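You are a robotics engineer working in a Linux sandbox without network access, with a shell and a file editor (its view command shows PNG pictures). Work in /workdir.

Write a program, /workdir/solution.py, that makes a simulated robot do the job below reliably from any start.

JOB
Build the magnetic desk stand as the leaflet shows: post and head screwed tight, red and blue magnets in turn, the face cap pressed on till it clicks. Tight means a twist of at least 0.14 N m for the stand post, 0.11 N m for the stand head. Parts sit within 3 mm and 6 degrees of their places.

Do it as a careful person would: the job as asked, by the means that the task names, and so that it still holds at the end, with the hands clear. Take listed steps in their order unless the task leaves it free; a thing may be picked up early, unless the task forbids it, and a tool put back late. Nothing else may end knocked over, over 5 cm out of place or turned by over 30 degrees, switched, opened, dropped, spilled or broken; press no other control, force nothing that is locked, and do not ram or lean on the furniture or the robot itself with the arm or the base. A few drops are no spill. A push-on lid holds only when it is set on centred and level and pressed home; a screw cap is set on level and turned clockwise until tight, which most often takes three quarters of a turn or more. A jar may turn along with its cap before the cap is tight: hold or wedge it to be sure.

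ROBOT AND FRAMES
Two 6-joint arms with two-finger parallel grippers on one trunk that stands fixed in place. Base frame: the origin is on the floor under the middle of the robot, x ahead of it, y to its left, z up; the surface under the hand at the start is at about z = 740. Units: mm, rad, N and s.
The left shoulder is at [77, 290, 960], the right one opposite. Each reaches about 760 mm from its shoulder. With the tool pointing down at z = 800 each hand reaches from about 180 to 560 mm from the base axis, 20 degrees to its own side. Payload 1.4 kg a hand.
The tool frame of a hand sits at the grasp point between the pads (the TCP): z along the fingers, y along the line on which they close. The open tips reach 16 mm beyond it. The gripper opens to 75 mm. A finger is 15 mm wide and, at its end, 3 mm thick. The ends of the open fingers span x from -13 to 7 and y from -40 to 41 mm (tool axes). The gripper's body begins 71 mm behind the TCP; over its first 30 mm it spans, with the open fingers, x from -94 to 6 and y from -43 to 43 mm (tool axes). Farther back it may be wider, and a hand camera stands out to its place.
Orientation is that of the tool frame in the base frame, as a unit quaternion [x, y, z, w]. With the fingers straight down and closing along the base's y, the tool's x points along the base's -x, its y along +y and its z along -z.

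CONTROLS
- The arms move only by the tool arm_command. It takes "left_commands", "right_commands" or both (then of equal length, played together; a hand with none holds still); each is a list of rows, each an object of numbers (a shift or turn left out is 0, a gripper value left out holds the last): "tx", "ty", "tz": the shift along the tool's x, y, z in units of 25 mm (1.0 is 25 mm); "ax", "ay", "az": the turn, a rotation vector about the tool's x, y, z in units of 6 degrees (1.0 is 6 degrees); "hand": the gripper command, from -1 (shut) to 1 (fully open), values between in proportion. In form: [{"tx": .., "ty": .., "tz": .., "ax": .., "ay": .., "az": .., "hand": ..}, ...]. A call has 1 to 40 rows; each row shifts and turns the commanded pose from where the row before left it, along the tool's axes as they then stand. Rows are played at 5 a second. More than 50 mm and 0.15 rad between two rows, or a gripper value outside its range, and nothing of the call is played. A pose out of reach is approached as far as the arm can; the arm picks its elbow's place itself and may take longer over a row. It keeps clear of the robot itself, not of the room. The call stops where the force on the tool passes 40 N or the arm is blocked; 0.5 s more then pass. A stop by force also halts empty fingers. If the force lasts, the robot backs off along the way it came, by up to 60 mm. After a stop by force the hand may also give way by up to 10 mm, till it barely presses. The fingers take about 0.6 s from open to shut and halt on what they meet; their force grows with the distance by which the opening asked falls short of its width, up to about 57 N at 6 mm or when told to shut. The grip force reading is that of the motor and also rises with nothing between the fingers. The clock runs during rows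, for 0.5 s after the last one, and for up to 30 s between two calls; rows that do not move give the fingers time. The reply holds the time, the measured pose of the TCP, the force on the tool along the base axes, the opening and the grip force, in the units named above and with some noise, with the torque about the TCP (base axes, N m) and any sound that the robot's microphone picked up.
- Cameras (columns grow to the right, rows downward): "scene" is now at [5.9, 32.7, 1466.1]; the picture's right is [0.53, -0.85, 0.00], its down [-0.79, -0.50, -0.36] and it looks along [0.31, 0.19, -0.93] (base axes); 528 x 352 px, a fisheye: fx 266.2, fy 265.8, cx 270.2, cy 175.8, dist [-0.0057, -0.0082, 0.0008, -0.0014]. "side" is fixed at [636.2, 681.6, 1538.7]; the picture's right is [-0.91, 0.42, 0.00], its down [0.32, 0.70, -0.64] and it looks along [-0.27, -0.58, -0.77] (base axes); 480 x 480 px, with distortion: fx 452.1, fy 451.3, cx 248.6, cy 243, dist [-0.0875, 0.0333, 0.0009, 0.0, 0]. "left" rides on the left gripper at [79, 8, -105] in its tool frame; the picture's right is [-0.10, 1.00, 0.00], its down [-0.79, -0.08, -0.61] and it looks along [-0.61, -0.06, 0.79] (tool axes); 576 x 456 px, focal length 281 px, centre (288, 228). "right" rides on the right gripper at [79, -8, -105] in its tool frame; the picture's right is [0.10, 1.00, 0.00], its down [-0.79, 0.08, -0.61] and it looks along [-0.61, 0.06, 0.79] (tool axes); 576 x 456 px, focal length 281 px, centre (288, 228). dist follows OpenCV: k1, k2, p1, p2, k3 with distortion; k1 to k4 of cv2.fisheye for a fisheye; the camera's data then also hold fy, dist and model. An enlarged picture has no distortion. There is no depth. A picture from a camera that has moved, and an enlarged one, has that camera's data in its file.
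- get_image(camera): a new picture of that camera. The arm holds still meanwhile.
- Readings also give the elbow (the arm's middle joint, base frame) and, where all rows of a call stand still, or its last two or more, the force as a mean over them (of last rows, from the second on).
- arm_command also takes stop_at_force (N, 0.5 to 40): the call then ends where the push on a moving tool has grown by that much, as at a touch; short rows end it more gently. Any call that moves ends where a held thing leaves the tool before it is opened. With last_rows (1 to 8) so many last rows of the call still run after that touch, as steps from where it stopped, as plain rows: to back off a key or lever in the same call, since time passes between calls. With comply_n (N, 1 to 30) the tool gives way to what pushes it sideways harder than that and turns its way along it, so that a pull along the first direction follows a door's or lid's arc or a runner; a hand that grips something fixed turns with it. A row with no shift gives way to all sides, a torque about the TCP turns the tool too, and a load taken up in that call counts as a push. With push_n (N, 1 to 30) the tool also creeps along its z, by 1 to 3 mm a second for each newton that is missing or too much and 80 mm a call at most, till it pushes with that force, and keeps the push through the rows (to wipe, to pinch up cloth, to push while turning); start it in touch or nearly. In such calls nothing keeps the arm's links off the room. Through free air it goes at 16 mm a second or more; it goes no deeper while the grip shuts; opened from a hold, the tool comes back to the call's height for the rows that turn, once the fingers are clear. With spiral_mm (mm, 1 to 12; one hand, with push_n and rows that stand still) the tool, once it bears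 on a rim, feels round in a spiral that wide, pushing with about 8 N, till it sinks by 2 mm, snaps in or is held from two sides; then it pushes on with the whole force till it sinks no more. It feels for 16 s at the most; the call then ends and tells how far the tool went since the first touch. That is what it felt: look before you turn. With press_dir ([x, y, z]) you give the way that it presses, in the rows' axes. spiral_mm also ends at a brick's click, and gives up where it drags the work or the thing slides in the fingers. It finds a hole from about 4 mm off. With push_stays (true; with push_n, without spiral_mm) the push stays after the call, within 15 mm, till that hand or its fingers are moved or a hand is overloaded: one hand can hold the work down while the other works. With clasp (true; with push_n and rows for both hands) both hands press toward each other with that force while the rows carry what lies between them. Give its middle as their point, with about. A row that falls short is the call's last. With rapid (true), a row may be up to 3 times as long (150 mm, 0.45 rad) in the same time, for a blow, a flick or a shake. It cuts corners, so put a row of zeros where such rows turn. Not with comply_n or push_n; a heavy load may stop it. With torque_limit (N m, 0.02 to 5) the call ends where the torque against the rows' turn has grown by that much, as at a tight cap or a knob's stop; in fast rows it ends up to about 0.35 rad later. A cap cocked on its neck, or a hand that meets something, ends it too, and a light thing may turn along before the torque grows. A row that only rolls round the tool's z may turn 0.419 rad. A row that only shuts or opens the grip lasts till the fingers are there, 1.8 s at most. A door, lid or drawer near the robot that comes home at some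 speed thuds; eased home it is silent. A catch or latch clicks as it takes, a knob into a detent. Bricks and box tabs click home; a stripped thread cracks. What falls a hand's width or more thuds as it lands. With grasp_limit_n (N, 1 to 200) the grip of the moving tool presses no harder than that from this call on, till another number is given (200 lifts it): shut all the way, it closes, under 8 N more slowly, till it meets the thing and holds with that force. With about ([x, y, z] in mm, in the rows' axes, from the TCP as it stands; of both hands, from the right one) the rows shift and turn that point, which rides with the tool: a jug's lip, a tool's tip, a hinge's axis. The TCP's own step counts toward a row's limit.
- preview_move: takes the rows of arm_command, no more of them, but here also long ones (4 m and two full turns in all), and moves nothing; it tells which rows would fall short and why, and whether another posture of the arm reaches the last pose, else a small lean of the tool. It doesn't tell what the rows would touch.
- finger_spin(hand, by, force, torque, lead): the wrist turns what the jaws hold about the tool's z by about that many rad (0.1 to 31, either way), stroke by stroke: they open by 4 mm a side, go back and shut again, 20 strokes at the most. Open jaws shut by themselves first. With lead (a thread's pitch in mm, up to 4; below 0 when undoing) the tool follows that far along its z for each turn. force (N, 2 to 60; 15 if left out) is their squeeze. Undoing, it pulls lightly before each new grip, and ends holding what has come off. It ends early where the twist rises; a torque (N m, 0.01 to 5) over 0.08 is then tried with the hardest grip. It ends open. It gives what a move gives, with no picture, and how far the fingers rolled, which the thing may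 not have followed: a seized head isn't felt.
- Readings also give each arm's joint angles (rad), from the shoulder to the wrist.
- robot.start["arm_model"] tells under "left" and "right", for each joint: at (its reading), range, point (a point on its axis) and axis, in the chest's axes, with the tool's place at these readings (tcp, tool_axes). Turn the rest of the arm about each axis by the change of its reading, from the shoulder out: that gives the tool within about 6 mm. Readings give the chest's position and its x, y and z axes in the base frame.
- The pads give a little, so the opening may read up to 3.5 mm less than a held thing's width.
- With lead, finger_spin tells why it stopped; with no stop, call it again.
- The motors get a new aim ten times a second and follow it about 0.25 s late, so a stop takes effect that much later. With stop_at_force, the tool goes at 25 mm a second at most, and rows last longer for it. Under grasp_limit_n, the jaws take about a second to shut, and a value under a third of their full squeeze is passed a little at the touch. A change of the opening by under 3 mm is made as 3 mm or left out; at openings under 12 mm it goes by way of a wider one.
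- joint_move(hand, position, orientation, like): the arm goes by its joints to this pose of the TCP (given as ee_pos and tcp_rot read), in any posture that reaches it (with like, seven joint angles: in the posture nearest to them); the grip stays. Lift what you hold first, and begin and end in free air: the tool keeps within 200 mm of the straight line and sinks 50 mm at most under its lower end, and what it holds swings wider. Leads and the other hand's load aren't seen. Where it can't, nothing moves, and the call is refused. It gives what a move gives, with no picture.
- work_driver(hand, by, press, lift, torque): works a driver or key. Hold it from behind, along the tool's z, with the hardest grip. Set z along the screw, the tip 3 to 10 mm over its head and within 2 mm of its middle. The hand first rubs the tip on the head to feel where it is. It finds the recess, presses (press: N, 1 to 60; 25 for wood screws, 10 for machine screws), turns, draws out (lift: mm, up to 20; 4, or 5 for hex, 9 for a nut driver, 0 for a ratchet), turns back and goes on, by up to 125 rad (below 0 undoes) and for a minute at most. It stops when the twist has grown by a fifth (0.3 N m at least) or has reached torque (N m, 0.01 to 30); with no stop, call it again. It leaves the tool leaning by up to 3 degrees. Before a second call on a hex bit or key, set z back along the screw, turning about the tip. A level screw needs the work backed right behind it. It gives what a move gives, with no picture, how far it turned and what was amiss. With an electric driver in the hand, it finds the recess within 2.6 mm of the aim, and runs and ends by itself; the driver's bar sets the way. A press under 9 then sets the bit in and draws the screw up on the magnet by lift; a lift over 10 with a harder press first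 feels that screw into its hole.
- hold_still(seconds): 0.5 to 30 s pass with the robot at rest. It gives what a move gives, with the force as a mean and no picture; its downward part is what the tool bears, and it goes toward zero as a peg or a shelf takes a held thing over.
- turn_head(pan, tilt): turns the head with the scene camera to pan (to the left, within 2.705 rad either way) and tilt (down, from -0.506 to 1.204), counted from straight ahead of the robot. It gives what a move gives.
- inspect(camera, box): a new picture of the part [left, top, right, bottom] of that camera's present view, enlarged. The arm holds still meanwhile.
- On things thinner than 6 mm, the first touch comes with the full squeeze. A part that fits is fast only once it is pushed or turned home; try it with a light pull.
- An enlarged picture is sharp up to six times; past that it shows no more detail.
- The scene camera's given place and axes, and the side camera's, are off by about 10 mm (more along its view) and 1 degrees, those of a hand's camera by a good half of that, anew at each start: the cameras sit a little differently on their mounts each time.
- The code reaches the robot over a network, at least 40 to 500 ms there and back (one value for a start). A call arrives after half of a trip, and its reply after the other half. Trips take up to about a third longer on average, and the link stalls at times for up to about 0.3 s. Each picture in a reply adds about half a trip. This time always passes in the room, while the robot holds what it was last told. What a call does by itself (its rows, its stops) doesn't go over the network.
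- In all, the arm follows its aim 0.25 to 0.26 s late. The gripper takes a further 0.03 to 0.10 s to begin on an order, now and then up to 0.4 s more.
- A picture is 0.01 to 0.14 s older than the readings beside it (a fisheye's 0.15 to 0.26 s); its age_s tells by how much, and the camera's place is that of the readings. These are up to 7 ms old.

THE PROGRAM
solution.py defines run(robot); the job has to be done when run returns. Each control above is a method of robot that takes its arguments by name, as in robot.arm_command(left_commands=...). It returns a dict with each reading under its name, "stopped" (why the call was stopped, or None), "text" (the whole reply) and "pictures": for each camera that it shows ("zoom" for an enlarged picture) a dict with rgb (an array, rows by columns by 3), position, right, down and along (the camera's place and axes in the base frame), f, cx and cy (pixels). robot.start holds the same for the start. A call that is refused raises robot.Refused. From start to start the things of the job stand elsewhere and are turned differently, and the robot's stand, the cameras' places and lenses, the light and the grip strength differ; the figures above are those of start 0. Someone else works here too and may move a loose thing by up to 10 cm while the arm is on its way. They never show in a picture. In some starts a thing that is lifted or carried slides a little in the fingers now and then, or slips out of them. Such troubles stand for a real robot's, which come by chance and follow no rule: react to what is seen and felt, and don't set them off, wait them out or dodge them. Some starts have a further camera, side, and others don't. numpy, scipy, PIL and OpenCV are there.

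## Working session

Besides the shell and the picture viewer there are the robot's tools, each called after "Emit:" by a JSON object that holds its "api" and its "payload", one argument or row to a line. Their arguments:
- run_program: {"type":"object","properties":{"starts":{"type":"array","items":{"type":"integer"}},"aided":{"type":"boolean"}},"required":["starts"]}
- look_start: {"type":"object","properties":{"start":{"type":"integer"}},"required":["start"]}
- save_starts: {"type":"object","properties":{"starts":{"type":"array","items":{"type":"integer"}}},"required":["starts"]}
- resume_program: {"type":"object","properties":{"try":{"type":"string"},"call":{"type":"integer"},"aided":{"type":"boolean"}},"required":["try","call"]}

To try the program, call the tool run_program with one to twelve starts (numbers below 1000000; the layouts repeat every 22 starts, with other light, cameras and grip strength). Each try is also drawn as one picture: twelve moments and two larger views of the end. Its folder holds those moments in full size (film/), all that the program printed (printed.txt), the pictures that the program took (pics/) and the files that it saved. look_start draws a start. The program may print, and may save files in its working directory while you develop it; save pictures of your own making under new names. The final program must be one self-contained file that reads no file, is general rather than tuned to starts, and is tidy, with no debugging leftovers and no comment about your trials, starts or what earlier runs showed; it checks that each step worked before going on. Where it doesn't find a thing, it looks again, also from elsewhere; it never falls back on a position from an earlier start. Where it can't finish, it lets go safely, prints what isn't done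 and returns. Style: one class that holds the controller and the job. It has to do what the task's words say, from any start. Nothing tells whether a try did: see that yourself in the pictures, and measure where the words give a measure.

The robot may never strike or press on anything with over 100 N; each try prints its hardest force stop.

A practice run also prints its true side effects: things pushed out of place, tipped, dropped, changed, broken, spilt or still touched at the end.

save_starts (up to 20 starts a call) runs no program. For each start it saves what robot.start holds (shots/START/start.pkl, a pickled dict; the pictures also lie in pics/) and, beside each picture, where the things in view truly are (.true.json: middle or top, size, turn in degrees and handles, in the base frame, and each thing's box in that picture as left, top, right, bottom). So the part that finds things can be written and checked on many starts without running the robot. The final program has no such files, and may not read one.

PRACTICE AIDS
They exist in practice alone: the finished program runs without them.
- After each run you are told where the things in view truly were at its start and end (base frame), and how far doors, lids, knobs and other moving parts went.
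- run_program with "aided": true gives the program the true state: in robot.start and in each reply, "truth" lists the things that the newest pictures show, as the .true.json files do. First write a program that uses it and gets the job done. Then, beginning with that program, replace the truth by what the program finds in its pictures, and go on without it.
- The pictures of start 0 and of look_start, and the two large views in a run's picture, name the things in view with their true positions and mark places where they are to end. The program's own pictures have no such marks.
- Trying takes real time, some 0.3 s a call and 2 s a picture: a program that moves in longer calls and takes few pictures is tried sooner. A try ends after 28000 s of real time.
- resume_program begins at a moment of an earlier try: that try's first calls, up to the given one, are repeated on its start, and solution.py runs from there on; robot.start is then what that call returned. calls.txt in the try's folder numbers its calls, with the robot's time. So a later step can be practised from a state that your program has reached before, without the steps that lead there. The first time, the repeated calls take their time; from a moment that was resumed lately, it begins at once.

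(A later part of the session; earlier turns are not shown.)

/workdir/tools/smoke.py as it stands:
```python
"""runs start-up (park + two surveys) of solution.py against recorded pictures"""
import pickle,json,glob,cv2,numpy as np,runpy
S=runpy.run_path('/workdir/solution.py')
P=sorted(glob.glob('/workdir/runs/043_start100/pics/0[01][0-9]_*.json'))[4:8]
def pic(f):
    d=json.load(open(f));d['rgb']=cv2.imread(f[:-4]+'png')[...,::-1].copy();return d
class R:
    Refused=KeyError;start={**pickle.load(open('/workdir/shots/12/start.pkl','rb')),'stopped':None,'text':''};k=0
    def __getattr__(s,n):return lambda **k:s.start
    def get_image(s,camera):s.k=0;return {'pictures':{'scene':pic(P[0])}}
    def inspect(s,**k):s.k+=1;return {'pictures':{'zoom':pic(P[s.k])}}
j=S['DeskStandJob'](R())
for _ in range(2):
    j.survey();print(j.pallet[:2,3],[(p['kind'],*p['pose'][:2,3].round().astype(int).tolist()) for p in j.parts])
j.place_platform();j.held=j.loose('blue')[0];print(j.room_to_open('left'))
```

Emit:
{"api": "run_program", "payload": {
  "starts": [232,233,234,235,226,227,228,229,230,224,225,240]
}}

```text
start 232: the program ran to its end; ended at 1995 s after 972 calls; force stops 0; side effects: none; picture: runs/049_start232/film.png
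truly, at the start (base frame, mm): ballast weight middle [395.0, 135.0, 759.0], turned -87.0 degrees; ballast weight middle [460.0, 135.0, 759.0], turned -94.0 degrees; foot cover middle [583.0, 346.0, 764.0], turned 68.0 degrees; trim ring middle [415.0, 265.0, 757.0], turned -90.0 degrees; red magnet middle [435.0, -234.0, 758.0], turned 127.0 degrees; blue magnet middle [386.0, -229.0, 758.0], turned 179.0 degrees; red magnet middle [356.0, -179.0, 758.0], turned -164.0 degrees; blue magnet middle [330.0, 15.0, 746.0], turned -90.0 degrees; red magnet middle [450.0, -266.0, 758.0], turned -90.0 degrees; blue magnet middle [390.0, -266.0, 758.0], turned -90.0 degrees; stand post middle [565.0, 135.0, 800.0], turned -90.0 degrees; stand head middle [531.0, -188.0, 763.0], turned -167.0 degrees; face cap middle [656.0, -264.0, 756.0], turned 26.0 degrees; desk stand pallet middle [490.0, 0.0, 751.0], turned -90.0 degrees; stand foot middle [530.0, 0.0, 780.0], turned -90.0 degrees; blue t-shirt middle [657.0, 603.0, 784.0], its own corners (two of the hem, then the upper outer ends) [[563.0, 595.0, 743.0], [667.0, 621.0, 742.0], [576.0, 478.0, 752.0], [589.0, 662.0, 741.0]], the middle of its top edge [766.0, 571.0, 744.0], 12% lying open
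truly, at the end (base frame, mm): ballast weight middle [557.0, -17.0, 763.0], turned -100.0 degrees; ballast weight middle [513.0, -8.0, 763.0], turned -100.0 degrees; foot cover middle [535.0, -12.0, 774.0], turned 27.0 degrees; trim ring middle [535.0, -12.0, 792.0], turned -112.0 degrees; stand post middle [535.0, -12.0, 845.0], turned -127.0 degrees; stand head middle [535.0, -12.0, 894.0], turned -162.0 degrees; face cap middle [535.0, -12.0, 909.0], turned 53.0 degrees
The desk stand is built.

start 233: the program ran to its end; ended at 1946 s after 990 calls; force stops 0; side effects: none; picture: runs/049_start233/film.png
truly, at the start (base frame, mm): ballast weight middle [395.0, 235.0, 759.0], turned -87.0 degrees; ballast weight middle [460.0, 235.0, 759.0], turned -94.0 degrees; foot cover middle [534.0, 410.0, 764.0], turned 35.0 degrees; trim ring middle [415.0, 365.0, 757.0], turned -90.0 degrees; red magnet middle [613.0, -61.0, 758.0], turned -76.0 degrees; blue magnet middle [657.0, 29.0, 746.0], turned -169.0 degrees; red magnet middle [626.0, -32.0, 758.0], turned 173.0 degrees; blue magnet middle [486.0, -58.0, 758.0], turned 108.0 degrees; red magnet middle [450.0, -166.0, 758.0], turned -90.0 degrees; blue magnet middle [390.0, -166.0, 758.0], turned -90.0 degrees; stand post middle [565.0, 235.0, 800.0], turned -90.0 degrees; stand head middle [389.0, -94.0, 763.0], turned -161.0 degrees; face cap middle [588.0, -209.0, 760.0], turned -140.0 degrees; desk stand pallet middle [490.0, 100.0, 751.0], turned -90.0 degrees; stand foot middle [530.0, 100.0, 780.0], turned -90.0 degrees
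truly, at the end (base frame, mm): ballast weight middle [485.0, 95.0, 763.0], turned -107.0 degrees; ballast weight middle [529.0, 83.0, 763.0], turned -107.0 degrees; foot cover middle [507.0, 89.0, 774.0], turned -24.0 degrees; trim ring middle [507.0, 88.0, 792.0], turned -148.0 degrees; red magnet middle [499.0, 73.0, 907.0], turned -66.0 degrees; blue magnet middle [517.0, 73.0, 907.0], turned -106.0 degrees; red magnet middle [499.0, 104.0, 907.0], turned 179.0 degrees; blue magnet middle [517.0, 104.0, 907.0], turned 130.0 degrees; red magnet middle [525.0, 88.0, 907.0], turned -60.0 degrees; blue magnet middle [489.0, 88.0, 907.0], turned -121.0 degrees; stand post middle [508.0, 89.0, 845.0], turned -144.0 degrees; stand head middle [508.0, 89.0, 894.0], turned -149.0 degrees; face cap middle [508.0, 89.0, 909.0], turned -116.0 degrees
The desk stand is built.

start 234: the program ran to its end; ended at 1922 s after 941 calls; force stops 0; side effects: none; picture: runs/049_start234/film.png
truly, at the start (base frame, mm): ballast weight middle [295.0, 135.0, 759.0], turned -87.0 degrees; ballast weight middle [360.0, 135.0, 759.0], turned -94.0 degrees; foot cover middle [444.0, 309.0, 764.0], turned 135.0 degrees; trim ring middle [315.0, 265.0, 757.0], turned -90.0 degrees; red magnet middle [539.0, -224.0, 758.0], turned 158.0 degrees; blue magnet middle [570.0, -237.0, 746.0], turned -83.0 degrees; red magnet middle [318.0, -147.0, 758.0], turned 61.0 degrees; blue magnet middle [226.0, -58.0, 746.0], turned 89.0 degrees; red magnet middle [350.0, -266.0, 758.0], turned -90.0 degrees; blue magnet middle [290.0, -266.0, 758.0], turned -90.0 degrees; stand post middle [465.0, 135.0, 800.0], turned -90.0 degrees; stand head middle [422.0, -144.0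, 763.0], turned -18.0 degrees; face cap middle [513.0, -315.0, 760.0], turned 124.0 degrees; desk stand pallet middle [390.0, 0.0, 751.0], turned -90.0 degrees; stand foot middle [430.0, 0.0, 780.0], turned -90.0 degrees
truly, at the end (base frame, mm): ballast weight middle [412.0, -2.0, 763.0], turned -97.0 degrees; ballast weight middle [459.0, -8.0, 763.0], turned -97.0 degrees; foot cover middle [436.0, -5.0, 774.0], turned 87.0 degrees; trim ring middle [436.0, -6.0, 792.0], turned -136.0 degrees; red magnet middle [442.0, 12.0, 907.0], turned -163.0 degrees; blue magnet middle [429.0, -22.0, 907.0], turned -93.0 degrees; red magnet middle [417.0, -8.0, 907.0], turned 70.0 degrees; blue magnet middle [424.0, 9.0, 907.0], turned 24.0 degrees; red magnet middle [447.0, -19.0, 907.0], turned -53.0 degrees; blue magnet middle [453.0, -2.0, 907.0], turned 80.0 degrees; stand post middle [436.0, -5.0, 845.0], turned -131.0 degrees; stand head middle [436.0, -5.0, 894.0], turned -20.0 degrees; face cap middle [436.0, -5.0, 909.0], turned 169.0 degrees; blue t-shirt middle [556.0, 603.0, 784.0], its own corners (two of the hem, then the upper outer ends) [[463.0, 595.0, 743.0], [567.0, 621.0, 742.0], [476.0, 478.0, 752.0], [488.0, 662.0, 741.0]], the middle of its top edge [666.0, 572.0, 744.0], 12% lying open
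The desk stand is built.

start 235: the program ran to its end; ended at 2507 s after 1207 calls; force stops 0; side effects: none; picture: runs/049_start235/film.png
truly, at the start (base frame, mm): ballast weight middle [295.0, 135.0, 759.0], turned -87.0 degrees; ballast weight middle [360.0, 135.0, 759.0], turned -94.0 degrees; foot cover middle [412.0, 326.0, 764.0], turned -166.0 degrees; trim ring middle [315.0, 265.0, 757.0], turned -90.0 degrees; red magnet middle [560.0, 76.0, 746.0], turned -64.0 degrees; blue magnet middle [228.0, -200.0, 746.0], turned 85.0 degrees; red magnet middle [537.0, -35.0, 758.0], turned 176.0 degrees; blue magnet middle [314.0, -159.0, 758.0], turned -175.0 degrees; red magnet middle [350.0, -266.0, 758.0], turned -90.0 degrees; blue magnet middle [290.0, -266.0, 758.0], turned -90.0 degrees; stand post middle [465.0, 135.0, 800.0], turned -90.0 degrees; stand head middle [455.0, -176.0, 763.0], turned -23.0 degrees; face cap middle [509.0, -290.0, 760.0], turned -62.0 degrees; desk stand pallet middle [390.0, 0.0, 751.0], turned -90.0 degrees; stand foot middle [430.0, 0.0, 780.0], turned -90.0 degrees; desk stand leaflet middle [684.0, 68.0, 873.0], turned -90.0 degrees
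truly, at the end (base frame, mm): ballast weight middle [445.0, -4.0, 763.0], turned -97.0 degrees; ballast weight middle [400.0, 2.0, 763.0], turned -97.0 degrees; foot cover middle [423.0, -2.0, 774.0], turned 147.0 degrees; trim ring middle [423.0, -2.0, 792.0], turned -129.0 degrees; red magnet middle [408.0, -10.0, 907.0], turned -81.0 degrees; blue magnet middle [439.0, 7.0, 907.0], turned 47.0 degrees; red magnet middle [439.0, -11.0, 907.0], turned -154.0 degrees; blue magnet middle [408.0, 8.0, 907.0], turned -145.0 degrees; red magnet middle [423.0, 16.0, 907.0], turned -50.0 degrees; blue magnet middle [424.0, -20.0, 907.0], turned -110.0 degrees; stand post middle [423.0, -2.0, 845.0], turned -116.0 degrees; stand head middle [423.0, -2.0, 894.0], turned 0.0 degrees; face cap middle [423.0, -2.0, 909.0], turned -37.0 degrees; blue t-shirt middle [557.0, 603.0, 784.0], its own corners (two of the hem, then the upper outer ends) [[463.0, 595.0, 743.0], [567.0, 621.0, 742.0], [476.0, 478.0, 752.0], [489.0, 662.0, 741.0]], the middle of its top edge [666.0, 571.0, 744.0], 12% lying open
The desk stand is built.

start 226: the program ran to its end; ended at 2543 s after 1240 calls; force stops 0; side effects: none; picture: runs/049_start226/film.png
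truly, at the start (base frame, mm): ballast weight middle [445.0, 235.0, 759.0], turned -87.0 degrees; ballast weight middle [510.0, 235.0, 759.0], turned -94.0 degrees; foot cover middle [569.0, 453.0, 764.0], turned 141.0 degrees; trim ring middle [465.0, 365.0, 757.0], turned -90.0 degrees; red magnet middle [457.0, -37.0, 758.0], turned 111.0 degrees; blue magnet middle [675.0, -92.0, 758.0], turned 127.0 degrees; red magnet middle [380.0, 156.0, 746.0], turned 88.0 degrees; blue magnet middle [384.0, 44.0, 746.0], turned 88.0 degrees; red magnet middle [500.0, -166.0, 758.0], turned -90.0 degrees; blue magnet middle [440.0, -166.0, 758.0], turned -90.0 degrees; stand post middle [615.0, 235.0, 800.0], turned -90.0 degrees; stand head middle [595.0, -24.0, 763.0], turned 178.0 degrees; face cap middle [711.0, -191.0, 755.0], turned 77.0 degrees; desk stand pallet middle [540.0, 100.0, 751.0], turned -90.0 degrees; stand foot middle [580.0, 100.0, 780.0], turned -90.0 degrees
truly, at the end (base frame, mm): ballast weight middle [583.0, 94.0, 763.0], turned -97.0 degrees; ballast weight middle [537.0, 100.0, 763.0], turned -98.0 degrees; foot cover middle [560.0, 97.0, 774.0], turned 84.0 degrees; trim ring middle [560.0, 97.0, 792.0], turned -130.0 degrees; red magnet middle [563.0, 115.0, 907.0], turned 130.0 degrees; blue magnet middle [577.0, 103.0, 907.0], turned 110.0 degrees; red magnet middle [574.0, 85.0, 907.0], turned -36.0 degrees; blue magnet middle [558.0, 79.0, 907.0], turned -125.0 degrees; red magnet middle [543.0, 91.0, 907.0], turned -74.0 degrees; blue magnet middle [546.0, 108.0, 907.0], turned -42.0 degrees; stand post middle [560.0, 97.0, 845.0], turned -124.0 degrees; stand head middle [560.0, 97.0, 894.0], turned 171.0 degrees; face cap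 middle [560.0, 97.0, 909.0], turned 103.0 degrees
The desk stand is built.

start 227: the program ran to its end; ended at 2251 s after 1008 calls; force stops 0; side effects: none; picture: runs/049_start227/film.png
truly, at the start (base frame, mm): ballast weight middle [345.0, 185.0, 759.0], turned -87.0 degrees; ballast weight middle [410.0, 185.0, 759.0], turned -94.0 degrees; foot cover middle [513.0, 380.0, 764.0], turned 39.0 degrees; trim ring middle [365.0, 315.0, 757.0], turned -90.0 degrees; red magnet middle [299.0, -129.0, 758.0], turned 13.0 degrees; blue magnet middle [374.0, -201.0, 758.0], turned 92.0 degrees; red magnet middle [550.0, -2.0, 758.0], turned -79.0 degrees; blue magnet middle [306.0, 39.0, 758.0], turned -81.0 degrees; red magnet middle [400.0, -216.0, 758.0], turned -90.0 degrees; blue magnet middle [340.0, -216.0, 758.0], turned -90.0 degrees; stand post middle [515.0, 185.0, 800.0], turned -90.0 degrees; stand head middle [471.0, -168.0, 763.0], turned 36.0 degrees; face cap middle [567.0, -246.0, 760.0], turned 119.0 degrees; desk stand pallet middle [440.0, 50.0, 751.0], turned -90.0 degrees; stand foot middle [480.0, 50.0, 780.0], turned -90.0 degrees
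truly, at the end (base frame, mm): ballast weight middle [453.0, 58.0, 763.0], turned -97.0 degrees; ballast weight middle [499.0, 51.0, 763.0], turned -98.0 degrees; foot cover middle [476.0, 55.0, 774.0], turned -16.0 degrees; trim ring middle [476.0, 55.0, 792.0], turned -130.0 degrees; red magnet middle [469.0, 71.0, 907.0], turned 40.0 degrees; blue magnet middle [485.0, 39.0, 907.0], turned 99.0 degrees; red magnet middle [495.0, 54.0, 907.0], turned -78.0 degrees; blue magnet middle [487.0, 70.0, 907.0], turned -64.0 degrees; red magnet middle [467.0, 40.0, 907.0], turned -65.0 degrees; blue magnet middle [459.0, 56.0, 907.0], turned -122.0 degrees; stand post middle [477.0, 55.0, 845.0], turned -120.0 degrees; stand head middle [477.0, 55.0, 894.0], turned 26.0 degrees; face cap middle [477.0, 55.0, 909.0], turned 153.0 degrees
The desk stand is built.

start 228: the program ran to its end; ended at 1914 s after 927 calls; force stops 0; side effects: none; picture: runs/049_start228/film.png
truly, at the start (base frame, mm): ballast weight middle [295.0, 285.0, 759.0], turned -87.0 degrees; ballast weight middle [360.0, 285.0, 759.0], turned -94.0 degrees; foot cover middle [415.0, 457.0, 764.0], turned 61.0 degrees; trim ring middle [315.0, 415.0, 757.0], turned -90.0 degrees; red magnet middle [537.0, -30.0, 758.0], turned -101.0 degrees; blue magnet middle [347.0, -32.0, 758.0], turned -16.0 degrees; blue magnet middle [295.0, 131.0, 758.0], turned -137.0 degrees; red magnet middle [350.0, -116.0, 758.0], turned -90.0 degrees; blue magnet middle [290.0, -116.0, 758.0], turned -90.0 degrees; stand post middle [465.0, 285.0, 800.0], turned -90.0 degrees; stand head middle [437.0, -68.0, 763.0], turned 129.0 degrees; face cap middle [553.0, -159.0, 756.0],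 turned 153.0 degrees; desk stand pallet middle [390.0, 150.0, 751.0], turned -90.0 degrees; stand foot middle [430.0, 150.0, 780.0], turned -90.0 degrees; desk stand leaflet middle [689.0, 239.0, 873.0], turned -95.0 degrees
truly, at the end (base frame, mm): ballast weight middle [398.0, 154.0, 763.0], turned -98.0 degrees; ballast weight middle [444.0, 148.0, 763.0], turned -98.0 degrees; foot cover middle [422.0, 150.0, 774.0], turned -6.0 degrees; trim ring middle [422.0, 150.0, 792.0], turned -142.0 degrees; red magnet middle [417.0, 167.0, 907.0], turned -116.0 degrees; blue magnet middle [434.0, 163.0, 907.0], turned -9.0 degrees; blue magnet middle [404.0, 154.0, 907.0], turned 151.0 degrees; red magnet middle [439.0, 146.0, 907.0], turned -53.0 degrees; stand post middle [421.0, 151.0, 845.0], turned -147.0 degrees; stand head middle [421.0, 151.0, 894.0], turned 137.0 degrees; face cap middle [421.0, 151.0, 909.0], turned -161.0 degrees; desk stand pallet middle [390.0, 150.0, 751.0], turned -90.0 degrees; stand foot middle [421.0, 151.0, 780.0], turned -98.0 degrees
The desk stand is built.

start 229: the program ran to its end; ended at 1899 s after 933 calls; force stops 0; side effects: none; picture: runs/049_start229/film.png
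truly, at the start (base frame, mm): ballast weight middle [295.0, 185.0, 759.0], turned -87.0 degrees; ballast weight middle [360.0, 185.0, 759.0], turned -94.0 degrees; foot cover middle [418.0, 368.0, 764.0], turned 38.0 degrees; trim ring middle [315.0, 315.0, 757.0], turned -90.0 degrees; red magnet middle [496.0, -70.0, 758.0], turned -85.0 degrees; blue magnet middle [367.0, -122.0, 758.0], turned 5.0 degrees; red magnet middle [466.0, -35.0, 758.0], turned 15.0 degrees; blue magnet middle [247.0, -102.0, 758.0], turned 154.0 degrees; red magnet middle [350.0, -216.0, 758.0], turned -90.0 degrees; blue magnet middle [290.0, -216.0, 758.0], turned -90.0 degrees; stand post middle [465.0, 185.0, 800.0], turned -90.0 degrees; stand head middle [429.0, -126.0, 763.0], turned -51.0 degrees; face cap middle [520.0, -218.0, 760.0], turned -85.0 degrees; desk stand pallet middle [390.0, 50.0, 751.0], turned -90.0 degrees; stand foot middle [430.0, 50.0, 780.0], turned -90.0 degrees; desk stand leaflet middle [684.0, 69.0, 873.0], turned -94.0 degrees
truly, at the end (base frame, mm): ballast weight middle [405.0, 57.0, 763.0], turned -97.0 degrees; ballast weight middle [450.0, 51.0, 763.0], turned -97.0 degrees; foot cover middle [428.0, 54.0, 774.0], turned -15.0 degrees; trim ring middle [428.0, 55.0, 792.0], turned -141.0 degrees; red magnet middle [410.0, 60.0, 907.0], turned -63.0 degrees; blue magnet middle [424.0, 72.0, 907.0], turned 76.0 degrees; red magnet middle [441.0, 66.0, 907.0], turned -15.0 degrees; blue magnet middle [414.0, 42.0, 907.0], turned 175.0 degrees; red magnet middle [431.0, 37.0, 907.0], turned -69.0 degrees; blue magnet middle [444.0, 48.0, 907.0], turned -140.0 degrees; stand post middle [428.0, 54.0, 845.0], turned -132.0 degrees; stand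 head middle [428.0, 54.0, 894.0], turned -49.0 degrees; face cap middle [428.0, 54.0, 909.0], turned -60.0 degrees; blue t-shirt middle [556.0, 653.0, 784.0], its own corners (two of the hem, then the upper outer ends) [[463.0, 645.0, 743.0], [567.0, 671.0, 742.0], [476.0, 528.0, 752.0], [488.0, 712.0, 741.0]], the middle of its top edge [666.0, 622.0, 744.0], 12% lying open
The desk stand is built.

start 230: the program ran to its end; ended at 1825 s after 978 calls; force stops 0; side effects: none; picture: runs/049_start230/film.png
truly, at the start (base frame, mm): ballast weight middle [245.0, 185.0, 759.0], turned -87.0 degrees; ballast weight middle [310.0, 185.0, 759.0], turned -94.0 degrees; foot cover middle [423.0, 368.0, 764.0], turned -14.0 degrees; trim ring middle [265.0, 315.0, 757.0], turned -90.0 degrees; red magnet middle [472.0, 30.0, 758.0], turned 131.0 degrees; blue magnet middle [489.0, -204.0, 758.0], turned 163.0 degrees; red magnet middle [226.0, -29.0, 758.0], turned -85.0 degrees; blue magnet middle [205.0, 17.0, 758.0], turned -81.0 degrees; red magnet middle [300.0, -216.0, 758.0], turned -90.0 degrees; blue magnet middle [240.0, -216.0, 758.0], turned -90.0 degrees; stand post middle [415.0, 185.0, 800.0], turned -90.0 degrees; stand head middle [430.0, -98.0, 763.0], turned -95.0 degrees; face cap middle [415.0, -215.0, 760.0], turned -90.0 degrees; desk stand pallet middle [340.0, 50.0, 751.0], turned -90.0 degrees; stand foot middle [380.0, 50.0, 780.0], turned -90.0 degrees; desk stand leaflet middle [644.0, 102.0, 873.0], turned -94.0 degrees
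truly, at the end (base frame, mm): ballast weight middle [348.0, 66.0, 763.0], turned -94.0 degrees; ballast weight middle [394.0, 63.0, 763.0], turned -93.0 degrees; foot cover middle [372.0, 63.0, 774.0], turned -67.0 degrees; trim ring middle [372.0, 63.0, 792.0], turned 168.0 degrees; red magnet middle [382.0, 78.0, 907.0], turned 157.0 degrees; blue magnet middle [361.0, 49.0, 907.0], turned 137.0 degrees; red magnet middle [378.0, 47.0, 907.0], turned -21.0 degrees; blue magnet middle [389.0, 62.0, 907.0], turned -9.0 degrees; red magnet middle [353.0, 66.0, 907.0], turned -67.0 degrees; blue magnet middle [364.0, 80.0, 907.0], turned 37.0 degrees; stand post middle [371.0, 64.0, 845.0], turned -123.0 degrees; stand head middle [371.0, 64.0, 894.0], turned -97.0 degrees; face cap middle [371.0, 64.0, 909.0], turned -51.0 degrees; blue t-shirt middle [506.0, 653.0, 784.0], its own corners (two of the hem, then the upper outer ends) [[413.0, 645.0, 743.0], [517.0, 671.0, 742.0], [426.0, 528.0, 752.0], [438.0, 712.0, 741.0]], the middle of its top edge [616.0, 622.0, 744.0], 12% lying open
The desk stand is built.

start 224: the program ran to its end; ended at 1951 s after 972 calls; force stops 0; side effects: none; picture: runs/049_start224/film.png
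truly, at the start (base frame, mm): ballast weight middle [345.0, 185.0, 759.0], turned -87.0 degrees; ballast weight middle [410.0, 185.0, 759.0], turned -94.0 degrees; foot cover middle [458.0, 350.0, 764.0], turned -5.0 degrees; trim ring middle [365.0, 315.0, 757.0], turned -90.0 degrees; red magnet middle [301.0, -2.0, 758.0], turned 76.0 degrees; blue magnet middle [555.0, 2.0, 758.0], turned -70.0 degrees; red magnet middle [584.0, 68.0, 758.0], turned -68.0 degrees; blue magnet middle [370.0, -103.0, 758.0], turned -26.0 degrees; red magnet middle [400.0, -216.0, 758.0], turned -90.0 degrees; blue magnet middle [340.0, -216.0, 758.0], turned -90.0 degrees; stand post middle [515.0, 185.0, 800.0], turned -90.0 degrees; stand head middle [549.0, -128.0, 763.0], turned 178.0 degrees; face cap middle [538.0, -225.0, 760.0], turned -5.0 degrees; desk stand pallet middle [440.0, 50.0, 751.0], turned -90.0 degrees; stand foot middle [480.0, 50.0, 780.0], turned -90.0 degrees; desk stand leaflet middle [723.0, 96.0, 873.0], turned -95.0 degrees
truly, at the end (base frame, mm): ballast weight middle [515.0, 49.0, 763.0], turned -99.0 degrees; ballast weight middle [470.0, 56.0, 763.0], turned -99.0 degrees; foot cover middle [494.0, 52.0, 774.0], turned -62.0 degrees; trim ring middle [494.0, 52.0, 792.0], turned -110.0 degrees; red magnet middle [478.0, 43.0, 907.0], turned 107.0 degrees; blue magnet middle [478.0, 61.0, 907.0], turned -103.0 degrees; red magnet middle [493.0, 70.0, 907.0], turned -26.0 degrees; blue magnet middle [494.0, 34.0, 907.0], turned 35.0 degrees; red magnet middle [509.0, 44.0, 907.0], turned -67.0 degrees; blue magnet middle [509.0, 62.0, 907.0], turned -88.0 degrees; stand post middle [493.0, 52.0, 845.0], turned -132.0 degrees; stand head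 middle [493.0, 52.0, 894.0], turned -178.0 degrees; face cap middle [493.0, 52.0, 909.0], turned 32.0 degrees
The desk stand is built.

start 225: the program ran to its end; ended at 2294 s after 1037 calls; force stops 0; side effects: none; picture: runs/049_start225/film.png
truly, at the start (base frame, mm): ballast weight middle [295.0, 185.0, 759.0], turned -87.0 degrees; ballast weight middle [360.0, 185.0, 759.0], turned -94.0 degrees; foot cover middle [457.0, 408.0, 763.0], turned -142.0 degrees; trim ring middle [315.0, 315.0, 757.0], turned -90.0 degrees; red magnet middle [241.0, -132.0, 758.0], turned 80.0 degrees; blue magnet middle [532.0, -125.0, 758.0], turned -122.0 degrees; red magnet middle [226.0, 136.0, 746.0], turned 94.0 degrees; blue magnet middle [265.0, 57.0, 758.0], turned -18.0 degrees; red magnet middle [350.0, -216.0, 758.0], turned -90.0 degrees; blue magnet middle [290.0, -216.0, 758.0], turned -90.0 degrees; stand post middle [465.0, 185.0, 800.0], turned -90.0 degrees; stand head middle [429.0, -102.0, 763.0], turned -43.0 degrees; face cap middle [465.0, -215.0, 760.0], turned -90.0 degrees; desk stand pallet middle [390.0, 50.0, 751.0], turned -90.0 degrees; stand foot middle [430.0, 50.0, 780.0], turned -90.0 degrees; desk stand leaflet middle [683.0, 129.0, 873.0], turned -82.0 degrees
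truly, at the end (base frame, mm): ballast weight middle [408.0, 52.0, 763.0], turned -97.0 degrees; ballast weight middle [454.0, 46.0, 763.0], turned -97.0 degrees; foot cover middle [431.0, 49.0, 774.0], turned 143.0 degrees; trim ring middle [431.0, 48.0, 792.0], turned -173.0 degrees; red magnet middle [416.0, 38.0, 907.0], turned 130.0 degrees; blue magnet middle [415.0, 56.0, 907.0], turned -88.0 degrees; red magnet middle [430.0, 66.0, 907.0], turned 41.0 degrees; blue magnet middle [432.0, 30.0, 907.0], turned 52.0 degrees; red magnet middle [447.0, 40.0, 907.0], turned -56.0 degrees; blue magnet middle [446.0, 58.0, 907.0], turned -83.0 degrees; stand post middle [431.0, 48.0, 845.0], turned -128.0 degrees; stand head middle [431.0, 48.0, 894.0], turned -57.0 degrees; face cap middle [431.0, 48.0, 909.0], turned -62.0 degrees; blue t-shirt middle [556.0, 653.0, 784.0], its own corners (two of the hem, then the upper outer ends) [[463.0, 645.0, 743.0], [567.0, 671.0, 742.0], [476.0, 528.0, 752.0], [488.0, 712.0, 741.0]], the middle of its top edge [666.0, 622.0, 744.0], 12% lying open
The desk stand is built.

start 240: the program ran to its end; ended at 1861 s after 947 calls; force stops 0; side effects: none; picture: runs/049_start240/film.png
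truly, at the start (base frame, mm): ballast weight middle [395.0, 135.0, 759.0], turned -87.0 degrees; ballast weight middle [460.0, 135.0, 759.0], turned -94.0 degrees; foot cover middle [520.0, 355.0, 764.0], turned -154.0 degrees; trim ring middle [415.0, 265.0, 757.0], turned -90.0 degrees; red magnet middle [393.0, -25.0, 758.0], turned 155.0 degrees; blue magnet middle [627.0, -116.0, 758.0], turned -15.0 degrees; red magnet middle [614.0, -4.0, 758.0], turned -123.0 degrees; blue magnet middle [359.0, -30.0, 758.0], turned -148.0 degrees; red magnet middle [450.0, -266.0, 758.0], turned -90.0 degrees; blue magnet middle [390.0, -266.0, 758.0], turned -90.0 degrees; stand post middle [565.0, 135.0, 800.0], turned -90.0 degrees; stand head middle [476.0, -133.0, 763.0], turned 68.0 degrees; face cap middle [600.0, -313.0, 760.0], turned -65.0 degrees
truly, at the end (base frame, mm): ballast weight middle [490.0, 5.0, 763.0], turned -99.0 degrees; ballast weight middle [536.0, -2.0, 763.0], turned -99.0 degrees; foot cover middle [513.0, 2.0, 774.0], turned 149.0 degrees; trim ring middle [514.0, 1.0, 792.0], turned -123.0 degrees; red magnet middle [529.0, 11.0, 907.0], turned 170.0 degrees; blue magnet middle [512.0, 20.0, 907.0], turned -31.0 degrees; red magnet middle [515.0, -16.0, 907.0], turned -135.0 degrees; blue magnet middle [530.0, -6.0, 907.0], turned -113.0 degrees; red magnet middle [497.0, 9.0, 907.0], turned -55.0 degrees; blue magnet middle [499.0, -9.0, 907.0], turned -26.0 degrees; stand post middle [514.0, 1.0, 845.0], turned -123.0 degrees; stand head middle [514.0, 1.0, 894.0], turned 64.0 degrees; face cap middle [514.0, 1.0, 909.0], turned -24.0 degrees
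The desk stand is built.
```

```bash
cd /workdir && ls && wc -l src/*.py && ls -d runs/* 2>/dev/null | tail -15; cat tools/lg.sh; cat build.sh
```

```text
__pycache__
backup_041
backup_043
backup_045
backup_047
backup_049
build.sh
dev
pics
runs
shots
solution.py
src
start0
tools
v
    94 src/00_head.py
   335 src/10_geom.py
   152 src/15_parts.py
    95 src/20_arm.py
   126 src/25_find.py
   411 src/30_ctrl.py
   187 src/40_survey.py
   380 src/50_pick.py
   151 src/60_screw.py
   104 src/70_job.py
     4 src/90_run.py
  2039 total
runs/048_start221
runs/048_start223
runs/048_start231
runs/049_start224
runs/049_start225
runs/049_start226
runs/049_start227
runs/049_start228
runs/049_start229
runs/049_start230
runs/049_start232
runs/049_start233
runs/049_start234
runs/049_start235
runs/049_start240
#!/bin/bash
# usage: lg.sh run_start [grep pattern]
cut -c1-${W:-200} /workdir/runs/$1/log.txt | sed 's/\.0\([],]\)/\1/g; s/  */ /g' | grep -E "${2:-.}"
#!/bin/bash
# usage: build.sh [dev tail file]; without one builds the final program
cd /workdir
if [ -n "$1" ]; then cat src/[0-8]*.py "$@" > solution.py; else cat src/*.py > solution.py; fi
python3 -m py_compile solution.py
```

```bash
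cd /workdir && ./build.sh && python3 tools/smoke.py; awk 'length>120' src/*.py; for s in 224 225 226 227 228 229 230 232 233 234 235 240; do echo "== $s"; W=200 tools/lg.sh 049_start$s 'TROUBLE|NOFIT|CREPT' | head -12; done
```

```text
[506.84130859  -6.54385376] [('foot', 548, -7), ('cover', 602, 339), ('head', 546, -195), ('cap', 670, -272), ('ballast', 478, 129), ('ballast', 412, 129), ('post', 583, 128), ('ring', 434, 259), ('red', 450, -241), ('red', 465, -273), ('red', 372, -185), ('blue', 405, -272), ('blue', 401, -235), ('blue', 341, 9)]
[506.92665406  -6.45855454] [('foot', 548, -7), ('cover', 602, 339), ('head', 546, -195), ('cap', 669, -272), ('ballast', 478, 128), ('ballast', 412, 129), ('post', 583, 128), ('ring', 434, 259), ('red', 465, -273), ('red', 450, -241), ('red', 372, -185), ('blue', 405, -272), ('blue', 401, -235), ('blue', 341, 9)]
4
== 224
CREPT 6 v 5
TROUBLE the ring is not where it was v45 ring 0.11
CREPT 3 v 63
CREPT 3 v 64
CREPT 3 v 65
CREPT 3 v 66
CREPT 3 v 67
CREPT 3 v 68
CREPT 3 v 70
CREPT 3 v 71
CREPT 6 v 72
CREPT 3 v 73
== 225
CREPT 3 v 27
CREPT 3 v 30
TROUBLE the ring is not where it was v46 ring 0.09
CREPT 3 v 69
CREPT 3 v 72
CREPT 3 v 75
CREPT 3 v 86
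CREPT 3 v 91
CREPT 3 v 93
CREPT 3 v 94
CREPT 3 v 98
CREPT 3 v 102
== 226
TROUBLE the arm did not get there: stopped in row 10 (left hand): the held thing left the tool; the commanded pose is now the measured one v28 ballast 0.69
CREPT 3 v 36
CREPT 3 v 58
CREPT 3 v 60
CREPT 3 v 67
CREPT 3 v 85
CREPT 3 v 86
CREPT 3 v 87
NOFIT blue right [ 5.8 7.8 3.1 -0.2 -89.9 -0. ]
CREPT 3 v 149
TROUBLE the blue does not go in v157 red 0.84 stand 0.70 head 0.78
== 227
CREPT 3 v 60
CREPT 3 v 61
CREPT 3 v 63
CREPT 3 v 64
CREPT 3 v 65
CREPT 3 v 67
CREPT 3 v 68
CREPT 3 v 70
CREPT 3 v 71
CREPT 3 v 72
CREPT 3 v 74
CREPT 3 v 81
== 228
CREPT 3 v 57
CREPT 3 v 58
CREPT 3 v 60
CREPT 3 v 61
CREPT 3 v 63
CREPT 3 v 66
CREPT 3 v 83
CREPT 3 v 85
CREPT 3 v 89
CREPT 3 v 90
CREPT 3 v 91
CREPT 3 v 94
== 229
CREPT 3 v 62
CREPT 3 v 66
CREPT 3 v 85
CREPT 3 v 89
CREPT 3 v 96
== 230
== 232
NOFIT blue right [ 0.7 -4.5 4.2 -79.2 0. -0. ]
NOFIT blue right [ 0.3 5. -0.9 0.7 -0. 0. ]
NOFIT blue right [ 0.2 -0.2 -0.8 0.1 -0. 0. ]
== 233
TROUBLE the arm did not get there: stopped in row 9 (left hand): the held thing left the tool; the commanded pose is now the measured one v31 ballast 0.92
CREPT 3 v 92
CREPT 3 v 94
CREPT 3 v 95
NOFIT blue right [ 5.7 -0. 0.2 0. -0.1 -0. ]
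== 234
CREPT 3 v 62
CREPT 3 v 69
CREPT 3 v 71
CREPT 3 v 85
CREPT 3 v 87
CREPT 3 v 98
NOFIT blue left [ 0.3 6.6 6.2 82. 0. -0. ]
== 235
TROUBLE the ballast is not where it was v26 ballast 0.20
CREPT 3 v 103
TROUBLE no hand can look there v117 stand 0.73 head 0.83 red 0.73
NOFIT red left [-14.9 -10.6 10.9 -85.5 -0. 0. ]
TROUBLE the red is not where it was v121 red 0.70
NOFIT red left [-15.3 -12.3 11.1 -85.6 0. 0. ]
TROUBLE the red is not where it was v125 red 0.71
NOFIT red right [ 6. -4.7 19.9 0. -90. -0. ]
NOFIT red right [ 1.4 12. -3.3 -0.2 0.1 -0. ]
TROUBLE the fingers did not close on the red v131 red 0.54
TROUBLE the red is not where it was v134 red 0.22 red 0.47
NOFIT red left [-14.2 -11.5 11.1 -85.6 -0. 0. ]
== 240
CREPT 3 v 16
CREPT 3 v 95
CREPT 3 v 96
TROUBLE the red is not where it was v101 red 0.33 red 0.08
```

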